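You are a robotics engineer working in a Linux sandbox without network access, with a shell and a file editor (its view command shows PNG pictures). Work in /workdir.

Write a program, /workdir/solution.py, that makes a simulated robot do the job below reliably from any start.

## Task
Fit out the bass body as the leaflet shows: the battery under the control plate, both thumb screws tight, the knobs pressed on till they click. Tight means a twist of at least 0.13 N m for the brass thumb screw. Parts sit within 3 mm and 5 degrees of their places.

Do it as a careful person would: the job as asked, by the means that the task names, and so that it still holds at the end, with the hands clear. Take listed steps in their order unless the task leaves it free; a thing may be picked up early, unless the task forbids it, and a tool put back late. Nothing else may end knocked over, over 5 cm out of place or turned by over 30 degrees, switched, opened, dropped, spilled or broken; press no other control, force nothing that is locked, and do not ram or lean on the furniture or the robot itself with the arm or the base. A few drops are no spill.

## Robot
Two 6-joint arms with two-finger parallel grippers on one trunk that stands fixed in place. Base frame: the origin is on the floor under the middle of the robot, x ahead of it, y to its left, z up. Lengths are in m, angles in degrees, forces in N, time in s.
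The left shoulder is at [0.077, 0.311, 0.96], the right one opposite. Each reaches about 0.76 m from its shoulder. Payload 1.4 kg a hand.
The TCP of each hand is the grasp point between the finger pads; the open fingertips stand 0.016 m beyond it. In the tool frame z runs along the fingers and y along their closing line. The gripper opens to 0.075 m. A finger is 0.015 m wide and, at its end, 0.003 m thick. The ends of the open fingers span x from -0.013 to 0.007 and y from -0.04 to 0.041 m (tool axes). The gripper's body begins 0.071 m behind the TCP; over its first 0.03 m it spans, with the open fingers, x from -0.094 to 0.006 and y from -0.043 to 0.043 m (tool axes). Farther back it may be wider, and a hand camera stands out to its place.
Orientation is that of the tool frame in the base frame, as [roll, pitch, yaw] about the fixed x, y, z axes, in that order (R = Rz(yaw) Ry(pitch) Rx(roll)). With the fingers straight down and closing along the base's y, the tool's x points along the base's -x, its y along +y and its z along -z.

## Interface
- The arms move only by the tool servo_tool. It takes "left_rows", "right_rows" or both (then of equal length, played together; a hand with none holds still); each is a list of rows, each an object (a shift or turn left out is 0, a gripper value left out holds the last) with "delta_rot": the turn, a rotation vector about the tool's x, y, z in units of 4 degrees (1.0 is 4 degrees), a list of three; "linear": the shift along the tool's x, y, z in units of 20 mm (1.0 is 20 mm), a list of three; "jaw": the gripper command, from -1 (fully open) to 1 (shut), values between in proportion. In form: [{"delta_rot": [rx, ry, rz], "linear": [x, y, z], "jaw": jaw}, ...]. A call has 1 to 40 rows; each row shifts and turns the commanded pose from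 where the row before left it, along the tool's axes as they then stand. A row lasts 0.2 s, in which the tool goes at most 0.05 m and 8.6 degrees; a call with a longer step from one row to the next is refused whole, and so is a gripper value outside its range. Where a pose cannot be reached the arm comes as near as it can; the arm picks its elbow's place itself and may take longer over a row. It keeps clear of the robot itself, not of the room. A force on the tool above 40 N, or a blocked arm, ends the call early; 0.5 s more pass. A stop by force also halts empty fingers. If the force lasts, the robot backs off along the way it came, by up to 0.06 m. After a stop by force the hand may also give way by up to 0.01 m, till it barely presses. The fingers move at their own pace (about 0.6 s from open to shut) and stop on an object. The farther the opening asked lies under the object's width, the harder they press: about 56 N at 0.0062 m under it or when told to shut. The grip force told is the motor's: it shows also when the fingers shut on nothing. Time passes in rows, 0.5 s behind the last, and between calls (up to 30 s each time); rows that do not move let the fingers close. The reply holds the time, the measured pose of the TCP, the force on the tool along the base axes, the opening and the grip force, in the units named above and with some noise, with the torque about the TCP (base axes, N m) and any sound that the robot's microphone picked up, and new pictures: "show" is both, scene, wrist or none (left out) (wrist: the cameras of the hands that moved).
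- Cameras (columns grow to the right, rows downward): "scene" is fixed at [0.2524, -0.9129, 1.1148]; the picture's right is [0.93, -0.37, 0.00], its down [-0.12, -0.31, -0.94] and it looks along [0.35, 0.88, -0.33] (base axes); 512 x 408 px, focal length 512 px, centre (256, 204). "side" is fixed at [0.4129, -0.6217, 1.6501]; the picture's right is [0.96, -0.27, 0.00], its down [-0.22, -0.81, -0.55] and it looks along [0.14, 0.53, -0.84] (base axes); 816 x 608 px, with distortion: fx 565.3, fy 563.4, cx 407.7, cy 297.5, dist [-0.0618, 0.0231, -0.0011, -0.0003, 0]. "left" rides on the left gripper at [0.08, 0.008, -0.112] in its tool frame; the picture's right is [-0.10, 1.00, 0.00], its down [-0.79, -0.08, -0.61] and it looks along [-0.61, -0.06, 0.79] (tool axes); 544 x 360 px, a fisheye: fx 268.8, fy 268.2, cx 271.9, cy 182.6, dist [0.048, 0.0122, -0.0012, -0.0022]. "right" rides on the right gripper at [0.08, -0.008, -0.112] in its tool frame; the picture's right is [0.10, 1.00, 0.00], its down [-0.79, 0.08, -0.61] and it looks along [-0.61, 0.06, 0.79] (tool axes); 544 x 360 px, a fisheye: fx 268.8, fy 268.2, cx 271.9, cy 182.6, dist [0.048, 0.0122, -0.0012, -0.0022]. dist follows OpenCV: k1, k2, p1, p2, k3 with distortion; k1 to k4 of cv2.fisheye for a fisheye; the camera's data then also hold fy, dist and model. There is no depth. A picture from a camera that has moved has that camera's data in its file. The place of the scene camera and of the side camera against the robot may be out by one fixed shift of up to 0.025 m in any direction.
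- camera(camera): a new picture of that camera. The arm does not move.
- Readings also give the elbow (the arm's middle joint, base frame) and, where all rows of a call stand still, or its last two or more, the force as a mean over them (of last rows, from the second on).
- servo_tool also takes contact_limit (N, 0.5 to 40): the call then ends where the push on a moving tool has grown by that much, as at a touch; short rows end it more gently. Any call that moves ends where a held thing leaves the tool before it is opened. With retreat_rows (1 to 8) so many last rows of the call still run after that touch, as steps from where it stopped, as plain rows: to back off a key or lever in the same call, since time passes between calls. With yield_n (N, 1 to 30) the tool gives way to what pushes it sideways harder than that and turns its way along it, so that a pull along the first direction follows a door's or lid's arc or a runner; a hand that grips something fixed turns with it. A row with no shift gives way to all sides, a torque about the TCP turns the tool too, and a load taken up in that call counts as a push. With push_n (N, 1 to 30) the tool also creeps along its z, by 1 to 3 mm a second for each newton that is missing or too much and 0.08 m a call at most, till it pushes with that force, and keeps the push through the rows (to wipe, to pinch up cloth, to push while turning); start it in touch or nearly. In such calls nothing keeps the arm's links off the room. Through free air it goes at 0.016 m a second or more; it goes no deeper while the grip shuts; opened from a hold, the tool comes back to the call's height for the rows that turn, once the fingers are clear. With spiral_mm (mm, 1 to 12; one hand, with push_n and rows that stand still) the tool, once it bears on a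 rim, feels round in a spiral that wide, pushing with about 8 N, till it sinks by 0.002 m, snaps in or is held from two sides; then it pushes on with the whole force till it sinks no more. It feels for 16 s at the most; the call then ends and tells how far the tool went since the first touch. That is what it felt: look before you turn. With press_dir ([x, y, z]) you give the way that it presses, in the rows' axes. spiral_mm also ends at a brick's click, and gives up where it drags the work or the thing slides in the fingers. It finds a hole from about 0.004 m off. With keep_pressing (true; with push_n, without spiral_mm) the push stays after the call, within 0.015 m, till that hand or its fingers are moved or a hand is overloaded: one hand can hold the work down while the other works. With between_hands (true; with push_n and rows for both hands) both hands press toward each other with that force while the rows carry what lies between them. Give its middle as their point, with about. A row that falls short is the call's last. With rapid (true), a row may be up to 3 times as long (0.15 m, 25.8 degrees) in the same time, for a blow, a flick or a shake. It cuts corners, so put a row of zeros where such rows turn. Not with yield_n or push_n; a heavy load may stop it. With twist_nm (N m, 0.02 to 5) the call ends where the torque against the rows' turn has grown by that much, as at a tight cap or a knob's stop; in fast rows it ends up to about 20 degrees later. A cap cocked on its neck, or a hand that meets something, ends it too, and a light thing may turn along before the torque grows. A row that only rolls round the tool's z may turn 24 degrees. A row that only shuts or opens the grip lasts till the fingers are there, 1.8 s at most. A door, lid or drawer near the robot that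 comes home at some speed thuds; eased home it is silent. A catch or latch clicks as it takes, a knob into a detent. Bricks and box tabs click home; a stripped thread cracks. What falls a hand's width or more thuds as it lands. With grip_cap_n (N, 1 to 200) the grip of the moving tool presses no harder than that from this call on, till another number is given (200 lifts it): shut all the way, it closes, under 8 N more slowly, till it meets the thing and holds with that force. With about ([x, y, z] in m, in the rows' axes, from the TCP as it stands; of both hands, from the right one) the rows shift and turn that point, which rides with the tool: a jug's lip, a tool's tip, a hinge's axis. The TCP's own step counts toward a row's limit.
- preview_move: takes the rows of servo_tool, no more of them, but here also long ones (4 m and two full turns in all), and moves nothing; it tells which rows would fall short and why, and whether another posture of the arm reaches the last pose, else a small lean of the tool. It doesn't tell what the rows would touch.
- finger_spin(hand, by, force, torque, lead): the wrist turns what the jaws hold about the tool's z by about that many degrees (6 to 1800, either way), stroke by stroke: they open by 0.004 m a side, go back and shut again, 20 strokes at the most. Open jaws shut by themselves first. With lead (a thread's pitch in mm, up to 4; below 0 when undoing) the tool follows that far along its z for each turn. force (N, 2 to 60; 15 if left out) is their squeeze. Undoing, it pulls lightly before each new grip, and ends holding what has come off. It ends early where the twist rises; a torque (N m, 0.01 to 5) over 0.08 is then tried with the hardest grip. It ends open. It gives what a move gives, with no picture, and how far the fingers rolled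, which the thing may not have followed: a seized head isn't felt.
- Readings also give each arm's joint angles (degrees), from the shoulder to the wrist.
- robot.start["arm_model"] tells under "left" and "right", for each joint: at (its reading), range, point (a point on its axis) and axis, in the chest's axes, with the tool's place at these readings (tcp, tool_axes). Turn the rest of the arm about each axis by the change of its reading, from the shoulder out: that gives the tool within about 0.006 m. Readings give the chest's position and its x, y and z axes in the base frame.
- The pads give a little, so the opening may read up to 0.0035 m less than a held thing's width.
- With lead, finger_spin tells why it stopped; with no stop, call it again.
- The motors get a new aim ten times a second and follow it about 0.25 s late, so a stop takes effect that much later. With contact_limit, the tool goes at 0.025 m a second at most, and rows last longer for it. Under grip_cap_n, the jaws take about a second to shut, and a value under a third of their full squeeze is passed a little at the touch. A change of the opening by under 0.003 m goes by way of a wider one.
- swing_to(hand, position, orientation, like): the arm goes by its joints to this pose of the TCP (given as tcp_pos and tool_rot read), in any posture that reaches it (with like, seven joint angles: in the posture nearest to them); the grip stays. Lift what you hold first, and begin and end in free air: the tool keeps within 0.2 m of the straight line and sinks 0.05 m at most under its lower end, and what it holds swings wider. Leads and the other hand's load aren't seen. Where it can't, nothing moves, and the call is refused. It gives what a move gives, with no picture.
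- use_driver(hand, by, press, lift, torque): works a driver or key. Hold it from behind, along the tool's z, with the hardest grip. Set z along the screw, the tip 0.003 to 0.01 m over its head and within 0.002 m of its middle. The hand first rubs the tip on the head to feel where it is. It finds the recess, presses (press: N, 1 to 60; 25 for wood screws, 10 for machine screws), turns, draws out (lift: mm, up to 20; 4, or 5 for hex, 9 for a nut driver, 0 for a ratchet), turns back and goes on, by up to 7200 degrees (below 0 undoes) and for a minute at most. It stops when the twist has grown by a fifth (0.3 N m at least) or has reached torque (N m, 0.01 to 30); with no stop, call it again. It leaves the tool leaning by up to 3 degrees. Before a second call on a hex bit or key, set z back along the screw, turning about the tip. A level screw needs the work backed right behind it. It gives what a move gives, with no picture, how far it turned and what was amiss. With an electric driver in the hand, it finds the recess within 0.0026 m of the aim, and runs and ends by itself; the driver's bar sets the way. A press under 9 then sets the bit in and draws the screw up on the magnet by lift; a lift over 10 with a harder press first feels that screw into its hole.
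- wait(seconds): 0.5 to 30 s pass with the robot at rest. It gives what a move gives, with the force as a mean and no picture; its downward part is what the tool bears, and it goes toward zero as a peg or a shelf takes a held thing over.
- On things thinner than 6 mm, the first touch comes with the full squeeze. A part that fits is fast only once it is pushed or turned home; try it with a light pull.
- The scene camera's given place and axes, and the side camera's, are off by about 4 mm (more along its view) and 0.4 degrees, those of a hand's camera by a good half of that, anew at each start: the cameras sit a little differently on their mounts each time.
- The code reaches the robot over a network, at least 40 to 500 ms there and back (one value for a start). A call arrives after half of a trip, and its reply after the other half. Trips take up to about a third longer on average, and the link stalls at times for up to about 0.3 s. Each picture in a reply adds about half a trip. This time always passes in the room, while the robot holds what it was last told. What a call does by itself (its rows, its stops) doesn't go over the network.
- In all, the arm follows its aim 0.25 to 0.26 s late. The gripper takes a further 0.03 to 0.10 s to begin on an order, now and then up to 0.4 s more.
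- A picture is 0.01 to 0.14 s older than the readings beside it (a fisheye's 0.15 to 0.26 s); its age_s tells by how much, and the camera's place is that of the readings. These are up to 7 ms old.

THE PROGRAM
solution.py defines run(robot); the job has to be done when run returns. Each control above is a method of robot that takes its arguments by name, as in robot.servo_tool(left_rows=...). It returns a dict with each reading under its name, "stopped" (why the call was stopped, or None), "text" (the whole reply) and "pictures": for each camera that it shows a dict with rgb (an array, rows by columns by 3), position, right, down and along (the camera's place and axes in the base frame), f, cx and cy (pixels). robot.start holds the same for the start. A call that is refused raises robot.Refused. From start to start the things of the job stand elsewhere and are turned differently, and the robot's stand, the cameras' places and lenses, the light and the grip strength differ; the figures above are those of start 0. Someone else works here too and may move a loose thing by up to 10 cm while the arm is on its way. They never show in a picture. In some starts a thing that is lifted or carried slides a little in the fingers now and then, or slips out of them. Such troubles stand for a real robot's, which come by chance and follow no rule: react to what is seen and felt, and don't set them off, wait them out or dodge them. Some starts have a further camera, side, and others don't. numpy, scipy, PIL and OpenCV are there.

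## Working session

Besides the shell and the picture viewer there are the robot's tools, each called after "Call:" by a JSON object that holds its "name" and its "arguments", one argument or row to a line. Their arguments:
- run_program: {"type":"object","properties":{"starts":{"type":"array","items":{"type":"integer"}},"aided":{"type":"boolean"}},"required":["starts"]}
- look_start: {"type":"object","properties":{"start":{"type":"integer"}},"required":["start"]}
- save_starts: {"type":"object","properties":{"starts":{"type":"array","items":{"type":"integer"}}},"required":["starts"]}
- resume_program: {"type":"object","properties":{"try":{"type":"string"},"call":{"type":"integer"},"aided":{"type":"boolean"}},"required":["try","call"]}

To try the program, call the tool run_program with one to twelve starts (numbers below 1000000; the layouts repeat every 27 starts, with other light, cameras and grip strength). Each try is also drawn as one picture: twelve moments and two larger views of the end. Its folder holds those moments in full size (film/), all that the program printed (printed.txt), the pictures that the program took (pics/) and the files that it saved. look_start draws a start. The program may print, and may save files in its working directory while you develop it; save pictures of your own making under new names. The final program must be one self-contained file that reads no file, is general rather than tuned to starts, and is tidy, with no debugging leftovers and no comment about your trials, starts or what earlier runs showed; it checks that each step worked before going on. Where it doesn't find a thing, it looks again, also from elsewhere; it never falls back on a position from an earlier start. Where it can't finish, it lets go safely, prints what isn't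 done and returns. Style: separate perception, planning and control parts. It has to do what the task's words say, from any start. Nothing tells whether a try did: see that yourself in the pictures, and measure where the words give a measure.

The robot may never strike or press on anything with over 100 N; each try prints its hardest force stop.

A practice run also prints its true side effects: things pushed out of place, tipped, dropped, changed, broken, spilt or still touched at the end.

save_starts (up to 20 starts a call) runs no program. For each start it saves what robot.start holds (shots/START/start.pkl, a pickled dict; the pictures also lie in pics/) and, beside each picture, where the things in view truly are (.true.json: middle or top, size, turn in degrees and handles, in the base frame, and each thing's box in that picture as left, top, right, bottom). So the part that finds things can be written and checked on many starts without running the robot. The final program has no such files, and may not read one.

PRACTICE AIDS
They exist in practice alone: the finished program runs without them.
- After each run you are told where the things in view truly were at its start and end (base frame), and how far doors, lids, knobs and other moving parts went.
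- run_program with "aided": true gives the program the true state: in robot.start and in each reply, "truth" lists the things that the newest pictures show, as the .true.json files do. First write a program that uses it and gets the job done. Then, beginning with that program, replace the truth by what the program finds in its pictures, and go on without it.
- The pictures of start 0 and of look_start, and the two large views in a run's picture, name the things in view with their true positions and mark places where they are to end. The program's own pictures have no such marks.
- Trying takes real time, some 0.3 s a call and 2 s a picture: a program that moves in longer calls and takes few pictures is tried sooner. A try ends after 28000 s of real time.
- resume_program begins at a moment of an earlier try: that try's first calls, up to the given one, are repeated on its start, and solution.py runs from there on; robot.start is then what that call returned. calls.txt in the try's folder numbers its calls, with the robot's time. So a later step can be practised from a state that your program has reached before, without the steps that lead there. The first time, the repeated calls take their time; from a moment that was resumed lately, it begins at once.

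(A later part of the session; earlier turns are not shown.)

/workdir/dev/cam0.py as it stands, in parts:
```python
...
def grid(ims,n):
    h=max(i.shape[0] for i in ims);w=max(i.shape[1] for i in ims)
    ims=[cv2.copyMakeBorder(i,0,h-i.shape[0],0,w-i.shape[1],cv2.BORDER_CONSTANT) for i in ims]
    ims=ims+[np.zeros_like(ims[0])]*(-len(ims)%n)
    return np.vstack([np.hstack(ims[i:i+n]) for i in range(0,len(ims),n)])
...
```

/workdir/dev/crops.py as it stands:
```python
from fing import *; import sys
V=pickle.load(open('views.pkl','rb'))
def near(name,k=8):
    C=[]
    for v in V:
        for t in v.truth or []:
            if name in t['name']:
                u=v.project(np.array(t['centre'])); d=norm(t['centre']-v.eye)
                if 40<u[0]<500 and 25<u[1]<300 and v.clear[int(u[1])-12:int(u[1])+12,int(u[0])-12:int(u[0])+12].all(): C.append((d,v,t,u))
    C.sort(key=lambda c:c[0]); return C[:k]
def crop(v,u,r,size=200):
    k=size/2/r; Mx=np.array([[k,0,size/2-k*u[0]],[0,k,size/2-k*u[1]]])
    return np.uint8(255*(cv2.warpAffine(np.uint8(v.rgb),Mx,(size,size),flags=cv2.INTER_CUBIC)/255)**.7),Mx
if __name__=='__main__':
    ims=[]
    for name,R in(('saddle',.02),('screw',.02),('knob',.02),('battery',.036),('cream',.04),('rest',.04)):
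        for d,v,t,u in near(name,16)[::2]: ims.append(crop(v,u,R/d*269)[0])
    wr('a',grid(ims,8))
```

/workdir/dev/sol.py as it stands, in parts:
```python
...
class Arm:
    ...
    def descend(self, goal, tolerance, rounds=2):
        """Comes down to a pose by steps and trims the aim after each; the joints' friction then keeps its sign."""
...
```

Call:
{"name": "run_program", "arguments": {
  "starts": [21,11,17,25],
  "aided": true
}}

```text
start 21: the program crashed; ended at 357 s after 176 calls; force stops 0; side effects: none; picture: runs/012_start21/film.png
truly, at the start (base frame, m): sunburst bass body middle [0.469, 0.053, 0.749], turned -1.0 degrees; long black pickup middle [0.605, 0.332, 0.732], turned 160.0 degrees; short cream pickup middle [0.325, 0.487, 0.732], turned -23.0 degrees; short cream pickup middle [0.481, 0.287, 0.737], turned -4.0 degrees; brass saddle middle [0.48, 0.376, 0.732], turned 42.0 degrees; brass saddle middle [0.317, 0.29, 0.732], turned 95.0 degrees; brass saddle middle [0.219, 0.326, 0.727], turned 63.0 degrees; brass saddle middle [0.397, 0.465, 0.727], turned 154.0 degrees; rosewood thumb rest middle [0.563, -0.329, 0.728], turned -90.0 degrees; blue block battery middle [0.607, -0.221, 0.728], turned -155.0 degrees; control plate middle [0.513, -0.247, 0.742], turned -90.0 degrees; brass thumb screw middle [0.291, -0.38, 0.73], turned -17.0 degrees; brass thumb screw middle [0.202, -0.286, 0.73], turned 161.0 degrees; black control knob middle [0.353, -0.141, 0.729], turned 121.0 degrees; black control knob middle [0.34, -0.394, 0.729], turned -135.0 degrees; black control knob middle [0.569, -0.39, 0.729], turned 137.0 degrees
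truly, at the end (base frame, m): sunburst bass body middle [0.469, 0.053, 0.749], turned -1.0 degrees; long black pickup middle [0.605, 0.332, 0.732], turned 160.0 degrees; short cream pickup middle [0.325, 0.487, 0.732], turned -23.0 degrees; short cream pickup middle [0.481, 0.287, 0.737], turned -4.0 degrees; brass saddle middle [0.48, 0.376, 0.732], turned 42.0 degrees; brass saddle middle [0.317, 0.29, 0.732], turned 95.0 degrees; brass saddle middle [0.219, 0.326, 0.727], turned 63.0 degrees; brass saddle middle [0.397, 0.465, 0.727], turned 154.0 degrees; rosewood thumb rest middle [0.563, -0.329, 0.728], turned -90.0 degrees; blue block battery middle [0.607, -0.221, 0.728], turned -155.0 degrees; control plate middle [0.454, -0.232, 0.739], turned -87.0 degrees; brass thumb screw middle [0.291, -0.38, 0.73], turned -17.0 degrees; brass thumb screw middle [0.201, -0.281, 0.727], turned -179.0 degrees; black control knob middle [0.353, -0.141, 0.729], turned 121.0 degrees; black control knob middle [0.34, -0.394, 0.729], turned -135.0 degrees; black control knob middle [0.569, -0.39, 0.729], turned 137.0 degrees
Traceback (most recent call last):
  File "solution.py", line 1146, in run
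    a.move(raised(hand_pose(p,back[0],tilt),.014)); a.play(J(raised(hand_pose(p,back,tilt),.014)))
                                                    ~~~~~~^^^^^^^^^^^^^^^^^^^^^^^^^^^^^^^^^^^^^^^^
  File "solution.py", line 979, in play
    self.note(self.robot.servo_tool(**{f"{self.hand}_rows": rows[first:first + 40]}, **options))
              ~~~~~~~~~~~~~~~~~~~~~^^^^^^^^^^^^^^^^^^^^^^^^^^^^^^^^^^^^^^^^^^^^^^^^^^^^^^^^^^^^
  File "solution.py", line 1043, in call
    rep=getattr(s.r,name)(**kw); s.n+=1; s.dump(name,kw,rep)
Refused: row 1 steps farther than a row can; nothing moved

start 11: the program ran to its end; ended at 833 s after 394 calls; force stops 1, the hardest at 40 N; side effects: none; picture: runs/012_start11/film.png
truly, at the start (base frame, m): sunburst bass body middle [0.553, -0.005, 0.749], turned 0.0 degrees; long black pickup middle [0.478, 0.235, 0.737], turned -60.0 degrees; short cream pickup middle [0.325, 0.302, 0.732], turned 115.0 degrees; short cream pickup middle [0.705, 0.221, 0.732], turned 26.0 degrees; brass saddle middle [0.571, 0.411, 0.727], turned -12.0 degrees; brass saddle middle [0.325, 0.217, 0.727], turned 107.0 degrees; brass saddle middle [0.435, 0.452, 0.728], turned 161.0 degrees; brass saddle middle [0.725, 0.31, 0.727], turned 34.0 degrees; rosewood thumb rest middle [0.598, -0.437, 0.728], turned 163.0 degrees; blue block battery middle [0.296, -0.253, 0.728], turned -69.0 degrees; control plate middle [0.704, -0.27, 0.734], turned 70.0 degrees; brass thumb screw middle [0.495, -0.339, 0.735], turned 73.0 degrees; brass thumb screw middle [0.45, -0.224, 0.735], turned -34.0 degrees; black control knob middle [0.374, -0.349, 0.734], turned 67.0 degrees; black control knob middle [0.537, -0.411, 0.729],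 turned -166.0 degrees; black control knob middle [0.518, -0.455, 0.729], turned -156.0 degrees
truly, at the end (base frame, m): sunburst bass body middle [0.553, -0.005, 0.749], turned 0.0 degrees; long black pickup middle [0.478, 0.235, 0.737], turned -60.0 degrees; short cream pickup middle [0.325, 0.302, 0.732], turned 115.0 degrees; short cream pickup middle [0.705, 0.221, 0.732], turned 26.0 degrees; brass saddle middle [0.571, 0.411, 0.727], turned -12.0 degrees; brass saddle middle [0.325, 0.217, 0.727], turned 107.0 degrees; brass saddle middle [0.435, 0.452, 0.728], turned 161.0 degrees; brass saddle middle [0.725, 0.31, 0.727], turned 34.0 degrees; rosewood thumb rest middle [0.598, -0.437, 0.728], turned 163.0 degrees; blue block battery middle [0.296, -0.253, 0.728], turned -69.0 degrees; control plate middle [0.411, -0.084, 0.765], turned 180.0 degrees; brass thumb screw middle [0.337, -0.083, 0.766], turned -58.0 degrees; brass thumb screw middle [0.485, -0.084, 0.768], turned -112.0 degrees; black control knob middle [0.374, -0.349, 0.734], turned 67.0 degrees; black control knob middle [0.537, -0.411, 0.729], turned -166.0 degrees; black control knob middle [0.518, -0.455, 0.729], turned -156.0 degrees
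solution.py:1103: RuntimeWarning: Mean of empty slice.
  part.pose,_,on=fit_part(kind,part.pose,[v],leeway(1.5,.5,.5,2)); say('fit',on.mean().round(2),true(kind,part.pose),'tilt',180-tilt_of(tr.grasp).round(),tr.grasp[:3,3]*1000)
  ret = ret.dtype.type(ret / rcount)

start 17: the program ran to its end; ended at 154 s after 88 calls; force stops 1, the hardest at 40 N; side effects: none; picture: runs/012_start17/film.png
truly, at the start (base frame, m): sunburst bass body middle [0.508, 0.055, 0.749], turned 1.0 degrees; long black pickup middle [0.372, 0.337, 0.737], turned -88.0 degrees; short cream pickup middle [0.669, 0.369, 0.732], turned 116.0 degrees; short cream pickup middle [0.494, 0.374, 0.737], turned -111.0 degrees; brass saddle middle [0.425, 0.304, 0.732], turned 173.0 degrees; brass saddle middle [0.257, 0.266, 0.727], turned -103.0 degrees; brass saddle middle [0.344, 0.471, 0.727], turned 16.0 degrees; brass saddle middle [0.647, 0.253, 0.727], turned -145.0 degrees; rosewood thumb rest middle [0.257, -0.278, 0.728], turned -112.0 degrees; blue block battery middle [0.707, -0.175, 0.728], turned -171.0 degrees; control plate middle [0.558, -0.216, 0.742], turned 91.0 degrees; brass thumb screw middle [0.646, -0.246, 0.73], turned 108.0 degrees; brass thumb screw middle [0.403, -0.18, 0.735], turned -46.0 degrees; black control knob middle [0.278, -0.422, 0.729], turned 175.0 degrees; black control knob middle [0.488, -0.409, 0.729], turned -89.0 degrees; black control knob middle [0.344, -0.377, 0.729], turned 14.0 degrees
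truly, at the end (base frame, m): sunburst bass body middle [0.508, 0.055, 0.749], turned 1.0 degrees; long black pickup middle [0.372, 0.337, 0.737], turned -89.0 degrees; short cream pickup middle [0.662, 0.369, 0.732], turned 116.0 degrees; short cream pickup middle [0.488, 0.374, 0.737], turned -110.0 degrees; brass saddle middle [0.425, 0.304, 0.732], turned 173.0 degrees; brass saddle middle [0.257, 0.266, 0.727], turned -103.0 degrees; brass saddle middle [0.344, 0.471, 0.727], turned 16.0 degrees; brass saddle middle [0.647, 0.253, 0.727], turned -145.0 degrees; rosewood thumb rest middle [0.257, -0.278, 0.728], turned -112.0 degrees; blue block battery middle [0.707, -0.175, 0.728], turned -171.0 degrees; control plate middle [0.558, -0.216, 0.742], turned 91.0 degrees; brass thumb screw middle [0.646, -0.246, 0.73], turned 108.0 degrees; brass thumb screw middle [0.403, -0.18, 0.735], turned -46.0 degrees; black control knob middle [0.278, -0.422, 0.729], turned 175.0 degrees; black control knob middle [0.488, -0.409, 0.729], turned -89.0 degrees; black control knob middle [0.344, -0.377, 0.729], turned 14.0 degrees

start 25: the program ran to its end; ended at 136 s after 84 calls; force stops 0; side effects: none; picture: runs/012_start25/film.png
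truly, at the start (base frame, m): sunburst bass body middle [0.55, 0.012, 0.749], turned 0.0 degrees; long black pickup middle [0.441, 0.248, 0.737], turned -115.0 degrees; short cream pickup middle [0.531, 0.277, 0.737], turned 163.0 degrees; short cream pickup middle [0.396, 0.396, 0.732], turned 20.0 degrees; brass saddle middle [0.476, 0.414, 0.727], turned 168.0 degrees; brass saddle middle [0.296, 0.227, 0.727], turned -163.0 degrees; brass saddle middle [0.522, 0.342, 0.732], turned 93.0 degrees; brass saddle middle [0.596, 0.408, 0.727], turned 115.0 degrees; rosewood thumb rest middle [0.405, -0.46, 0.728], turned -30.0 degrees; blue block battery middle [0.533, -0.252, 0.733], turned -90.0 degrees; control plate middle [0.613, -0.297, 0.742], turned -90.0 degrees; brass thumb screw middle [0.323, -0.187, 0.73], turned 41.0 degrees; brass thumb screw middle [0.298, -0.287, 0.73], turned 32.0 degrees; black control knob middle [0.378, -0.293, 0.734], turned -79.0 degrees; black control knob middle [0.433, -0.348, 0.734], turned -138.0 degrees; black control knob middle [0.473, -0.426, 0.729], turned 160.0 degrees
truly, at the end (base frame, m): sunburst bass body middle [0.55, 0.012, 0.749], turned 0.0 degrees; long black pickup middle [0.441, 0.248, 0.737], turned -115.0 degrees; short cream pickup middle [0.531, 0.277, 0.737], turned 163.0 degrees; short cream pickup middle [0.396, 0.396, 0.732], turned 20.0 degrees; brass saddle middle [0.476, 0.414, 0.727], turned 168.0 degrees; brass saddle middle [0.296, 0.227, 0.727], turned -163.0 degrees; brass saddle middle [0.522, 0.342, 0.732], turned 93.0 degrees; brass saddle middle [0.596, 0.408, 0.727], turned 115.0 degrees; rosewood thumb rest middle [0.405, -0.46, 0.728], turned -30.0 degrees; blue block battery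 middle [0.533, -0.252, 0.733], turned -90.0 degrees; control plate middle [0.613, -0.297, 0.742], turned -90.0 degrees; brass thumb screw middle [0.323, -0.187, 0.73], turned 41.0 degrees; brass thumb screw middle [0.298, -0.287, 0.73], turned 32.0 degrees; black control knob middle [0.378, -0.293, 0.734], turned -79.0 degrees; black control knob middle [0.433, -0.348, 0.734], turned -138.0 degrees; black control knob middle [0.473, -0.426, 0.729], turned 160.0 degrees
```

```bash
cd /workdir; N=6500 W=230 ./tt 012 11 '==|grasp|push|wiggle|stroke|cap|!|RESULT' | sed "s/'stopped': //"
```

```text
16 == control plate 0
27 grasp [0.1 0.6 0.6 0.1 0.1 -0. ] gap 5.5 4.7 56.8
39 push [0.3 -0. 1.5 0.1 -0. -0.1] ([-0.2, 0.0, 3.1], [-0.22, 0.04, 0.03])
40 look pushed 97/97 0/0
44 RESULT control plate [-0.5 0.1 1.6 -1.3 0.2 0.4] 0.83 (([0.3, -1.8, 1. ]), 180.0, 0, [0.751, 0.78])
44 == thumb screw 0
55 grasp [-0.4 -0.6 -1.2 -0.1 0.2 -0.1] gap 19.400000000000002 18.4 57.3
68 push [1.4 1.6 4.2 0.4 -0.7 0.1] ([-4.0, -2.9, 2.5], [0.05, 0.0, 0.08])
69 wiggle 1.5 [2.2 0.4 4.3 0.4 -0.4 -0. ] ([-4.1, -2.1, 1.3], [0.01, -0.07, 0.04])
70 wiggle 2.5 [2.4 0.6 4.2 0.3 -0.4 -0.1] ([-4.5, -2.1, 1.7], [0.04, 0.02, 0.03])
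71 wiggle 3.5 [2.8 0.1 4.2 0.1 -0.4 -0.1] ([-5.5, -2.9, 1.9], [0.02, 0.02, -0.01])
83 push [0.7 0.4 1. 0.1 -0.4 0.1] ([-2.1, -1.4, 0.9], [-0.03, 0.0, 0.03])
84 look pushed 65/65 29/29
86 strokes 0 210.0
94 stroke 0 [0. -0.1 0.5] 18.9 210 ([-5.7, -2.7, 1.0], [-0.09, -0.09, 0.1]) (([1. , -1. , -0.5]), 153.0, 0, [0.759, 0.78])
103 stroke 1 [-0.1 -0.6 0.1] 19.0 420 ([-0.2, 0.0, 2.7], [-0.11, 0.02, 0.08]) (([1. , -1. , -0.5]), -57.0, 0, [0.759, 0.779])
113 stroke 2 [-3.1 -1. 9.5] 0.0 629 ([8.3, 3.0, 4.2], [-0.14, 0.04, 0.11]) (([1. , -1. , -0.5]), -82.0, 0, [0.759, 0.779])
122 stroke 3 [0.2 0.4 0.3] 18.7 839 ([4.9, 0.4, 2.1], [-0.07, -0.08, 0.08]) (([1. , -1. , -0.5]), 69.0, 0, [0.758, 0.779])
132 stroke 4 [-2.3 -1.4 9.9] 0.0 1048 ([-0.5, -2.4, 5.5], [-0.07, 0.03, 0.07]) (([1. , -1. , -0.5]), 41.0, 0, [0.758, 0.779])
142 stroke 5 [-1.1 -2.3 13. ] 0.0 1258 ([2.2, -1.2, 5.5], [-0.07, -0.02, 0.07]) (([1. , -1. , -0.5]), 17.0, 0, [0.758, 0.779])
151 stroke 6 [-0.8 -0.7 -0.6] 19.0 1468 ([-3.1, -1.0, 3.1], [-0.06, -0.12, 0.06]) (([1. , -1. , -1.5]), 167.0, 0, [0.758, 0.778])
160 stroke 7 [-0.5 0.1 -1. ] 18.8 1678 ([9.0, 3.8, 1.2], [-0.14, 0.09, 0.11]) (([1. , -1. , -1.5]), -42.0, 0, [0.757, 0.778])
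170 stroke 8 [-1.2 -0.7 14.5] 0.0 1887 ([1.4, -0.5, 3.8], [-0.06, -0.03, 0.02]) (([1. , -1. , -1.5]), -45.0, 0, [0.757, 0.778])
179 ! servo_tool {'stopped in row 3 (right hand): the force on the tool passed its limit at 40 N (the readings are from after the stop); the commanded pose is now the measured one', 'stopped in row 3 (right hand)': 'the
180 stroke 9 [1.8 0.2 14.9] 0.0 1893 ([1.0, 1.2, -0.1], [0.02, 0.0, -0.03]) (([1. , -1. , -1.5]), -46.0, 0, [0.757, 0.778])
195 cap 10 11.0 [(2.0, -0.01), (5.0, 0.01), (7.3, 0.05), (10.0, -0.01), (12.5, 0.07), (14.9, 0.04), (17.3, 0.06)] (([1. , -1. , -1.5]), -62.0, 0, [0.757, 0.778])
204 cap 20 16.9 [(1.8, 0.03), (4.2, -0.01), (7.1, 0.06), (9.4, 0.04), (11.6, 0.04), (14.1, 0.02), (16.9, 0.0)] (([1. , -1. , -1.5]), -78.0, 0, [0.757, 0.778])
213 cap 30 27.8 [(2.7, 0.01), (5.0, 0.02), (7.7, 0.02), (10.1, 0.04), (12.5, 0.02), (14.9, 0.04), (17.4, 0.05)] (([1. , -1. , -1.5]), -95.0, 0, [0.757, 0.778])
222 cap 200 57.0 [(1.8, 0.04), (4.4, 0.05), (6.7, -0.02), (9.1, 0.05), (12.2, -0.01), (14.3, 0.05), (16.7, 0.06)] (([1. , -1. , -1.5]), -112.0, 0, [0.757, 0.778])
224 RESULT thumb screw [0.2 -0. -1.2 -0. 0. 0.1] 0.84 (([1. , -1. , -1.5]), -112.0, 0, [0.757, 0.778])
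224 == thumb screw 1
235 grasp [0.6 0.1 0.6 -0. -0.2 0. ] gap 19.400000000000002 18.3 51.1
247 push [0.1 -0.3 -0.5 -0.2 -0. 0.1] ([-0.2, -0.3, 4.1], [0.13, -0.03, -0.03])
248 look pushed 20/20 116/123
250 strokes 0 210.0
258 stroke 0 [-0.5 0.9 0.6] 19.1 210 ([1.4, 0.1, 2.1], [0.01, -0.16, 0.06]) (([0.9, -2.5, -0.5]), 151.0, 0, [0.759, 0.78])
267 stroke 1 [0.9 0.8 0.6] 18.9 420 ([5.8, 2.1, 1.9], [-0.13, 0.14, 0.13]) (([0.9, -2.5, -0.5]), -57.0, 0, [0.759, 0.779])
276 stroke 2 [-0.3 -0.5 0.9] 19.0 629 ([-2.5, -1.3, 3.7], [-0.07, -0.08, 0.05]) (([0.9, -2.5, -0.5]), 95.0, 0, [0.758, 0.779])
285 stroke 3 [0.2 1.3 -0.1] 18.9 838 ([2.4, 0.2, 2.6], [-0.01, -0.26, 0.15]) (([0.9, -2.5, -1.5]), -115.0, 0, [0.758, 0.779])
294 stroke 4 [-0.1 0.4 -0.5] 18.6 1048 ([1.9, 0.1, 2.2], [-0.01, -0.14, 0.1]) (([0.9, -2.5, -1.5]), 36.0, 0, [0.758, 0.778])
303 stroke 5 [0.6 -0.3 -0.2] 19.2 1258 ([1.3, 0.9, 2.2], [0.04, -0.2, 0.09]) (([0.9, -2.5, -2.5]), -172.0, 0, [0.757, 0.778])
312 stroke 6 [0. 0.5 0.6] 18.7 1468 ([-3.9, -0.8, 3.2], [-0.01, -0.22, 0.1]) (([0.9, -2.5, -2.5]), -20.0, 0, [0.757, 0.777])
321 stroke 7 [-0.8 -1.3 -0.7] 18.6 1678 ([4.4, 1.6, 1.7], [-0.1, 0.1, 0.12]) (([0.9, -2.5, -2.5]), 130.0, 0, [0.756, 0.777])
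330 stroke 8 [0.5 0.6 1.3] 18.8 1888 ([-1.8, -1.8, 3.4], [-0.12, -0.02, 0.09]) (([0.9, -2.5, -3.5]), -77.0, 0, [0.756, 0.777])
340 stroke 9 [-1. -1.4 12.6] 0.2 2097 ([-0.6, -2.0, 8.0], [-0.07, 0.0, 0.13]) (([0.9, -2.5, -3.5]), 86.0, 0, [0.756, 0.776])
348 ! servo_tool {'stopped in row 17 (right hand): the torque grew by the amount asked; the commanded pose is now the measured one', 'stopped in row 17 (right hand)': 'the torque grew by the amount asked; the commanded 
349 stroke 10 [-0. 0.9 -0.2] 18.8 2211 ([0.0, 0.6, -0.3], [-0.09, -0.06, -0.06]) (([0.9, -2.5, -3.5]), -23.0, 0, [0.755, 0.776])
364 cap 10 11.6 [(1.6, 0.07), (4.0, 0.1), (6.1, 0.12), (9.3, 0.06), (11.4, 0.06), (14.2, 0.06), (16.4, 0.1)] (([0.9, -2.5, -3.5]), -24.0, 0, [0.755, 0.776])
373 cap 20 16.6 [(1.9, 0.1), (4.1, 0.1), (6.6, 0.13), (8.7, 0.1), (11.5, 0.15), (13.5, 0.1), (16.2, 0.14)] (([0.9, -2.5, -3.5]), -30.0, 0, [0.755, 0.776])
382 cap 30 28.1 [(1.3, 0.16), (3.5, 0.15), (6.0, 0.19), (8.1, 0.17), (10.9, 0.19), (13.2, 0.22), (15.6, 0.23)] (([0.9, -2.5, -3.5]), -44.0, 0, [0.755, 0.776])
391 cap 200 56.9 [(1.1, 0.2), (2.8, 0.29), (5.3, 0.44), (8.1, 0.28), (10.7, 0.24), (12.6, 0.31), (15.1, 0.31)] (([-0.1, -1.5, -3.5]), -58.0, 0, [0.755, 0.776])
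393 RESULT thumb screw [-1.1 0.9 2.1 -0.4 -0.3 0.1] 0.58 (([-0.1, -1.5, -3.5]), -58.0, 0, [0.755, 0.776])
```

```bash
cd /workdir && ./tt 012 25 'cam|!' | awk '{print $3,$4,$5,"e",$7,"cam",$9,"tcp",$11,"mod",$13,$14}' | awk '$5>2.5'; W=130 N=1800 ./tt 012 17 'drag|end|moved|!'
```

```text
60 0 15 e 5.1 cam 17.6 tcp 30.6 mod -6.4 6.9
60 0 18 e 7.9 cam 17.5 tcp 30.4 mod -6.6 8.9
60 0 21 e 10.4 cam 17.2 tcp 29.9 mod -6.9 12.3
78 0 9 e 9.0 cam 23.7 tcp 79.1 mod 2.8 8.5
78 0 12 e 12.1 cam 23.3 tcp 79.2 mod 2.5 11.5
70 35 21 e 3.3 cam 21.9 tcp 40.9 mod -14.1 1.9
70 35 24 e 7.0 cam 21.6 tcp 41.6 mod -14.4 4.3
70 35 27 e 10.8 cam 22.0 tcp 42.4 mod -14.1 5.5
70 -35 15 e 5.8 cam 21.7 tcp 49.3 mod -6.2 6.5
70 -35 18 e 8.0 cam 21.0 tcp 48.6 mod -7.0 10.9
70 -35 21 e 10.8 cam 21.0 tcp 48.4 mod -7.0 9.9
75 90 9 e 5.8 cam 63.6 tcp 29.6 mod -0.8 7.7
75 90 12 e 9.8 cam 63.4 tcp 30.6 mod -0.5 4.7
60 90 9 e 9.1 cam 75.2 tcp 14.3 mod 3.8 4.0
18 drag long pickup 0.33 (([3.3, 0.3, -0.4]), -88.0, 0, [0.725, 0.749])
24 ! servo_tool {'left hand out of reach, approached as far as the arm can': "row 3 (row 3: the arm would meet the robot's body; s
26 ! servo_tool {'left hand out of reach, approached as far as the arm can': "row 2 (row 2: the arm would meet the robot's body; s
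27 end [22.4 3. -0.8 0.2 2.2 0.4] ([0.5, 0.3, 0.4], [-0.01, 0.19, -0.03])
29 moved (([3.3, 0.3, -0.4]), -89.0, 0, [0.725, 0.749])
31 drag cream pickup 0.62 (([3.2, -3. , 0. ]), 116.0, 0, [0.72, 0.744])
37 end [8.2 1.1 -0.4 0.2 -2. -0. ] ([2.2, 0.3, -0.6], [0.01, -0.07, -0.02])
39 moved (([-3.8, -3. , 0. ]), 116.0, 0, [0.72, 0.744])
41 drag cream pickup 0.45 (([3.4, 0. , 0.9]), -111.0, 0, [0.725, 0.749])
47 end [8.3 2.4 -0.9 0.4 -2.3 0.1] ([1.9, -0.4, -2.2], [0.01, 0.07, -0.01])
49 moved (([-2.6, 0. , 0.9]), -110.0, 0, [0.725, 0.749])
51 drag saddle 0.38 (([3.4, 1. , 0. ]), 173.0, 0, [0.725, 0.74])
57 ! servo_tool {'stopped': 'stopped in row 4 (left hand): the force on the tool passed its limit at 40 N (the readings are from a
58 end [15.4 2.4 7.8 -1.1 -3.4 1.9] ([6.2, 2.9, 17.1], [-1.05, 2.11, -0.33])
60 moved (([3.4, 1. , 0. ]), 173.0, 0, [0.725, 0.74])
62 drag saddle 0.34 (([4.1, -0.1, 0.2]), 16.0, 0, [0.72, 0.735])
64 ! servo_tool {'left hand out of reach, approached as far as the arm can': "row 2 (row 2: the arm would meet the robot's body; s
66 ! servo_tool {'left hand out of reach, approached as far as the arm can': "row 1 (row 1: the arm would meet the robot's body; s
68 ! servo_tool {'left hand out of reach, approached as far as the arm can': "row 2 (row 2: the arm would meet the robot's body; s
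71 ! servo_tool {'left hand out of reach, approached as far as the arm can': "row 2 (row 2: the arm would meet the robot's body; s
73 ! servo
```

```bash
cd /workdir
cd dev && cat > t0.py <<'E'
from crops import *
ims=[]
for name,R in(('saddle',.018),('screw',.018),('battery',.036),('knob',.018)):
    for d,v,t,u in near(name,30)[::3]: ims.append(crop(v,u,R/d*269,150)[0])
wr('a',grid(ims,10))
E
python t0.py
```

```text
(no output)
```

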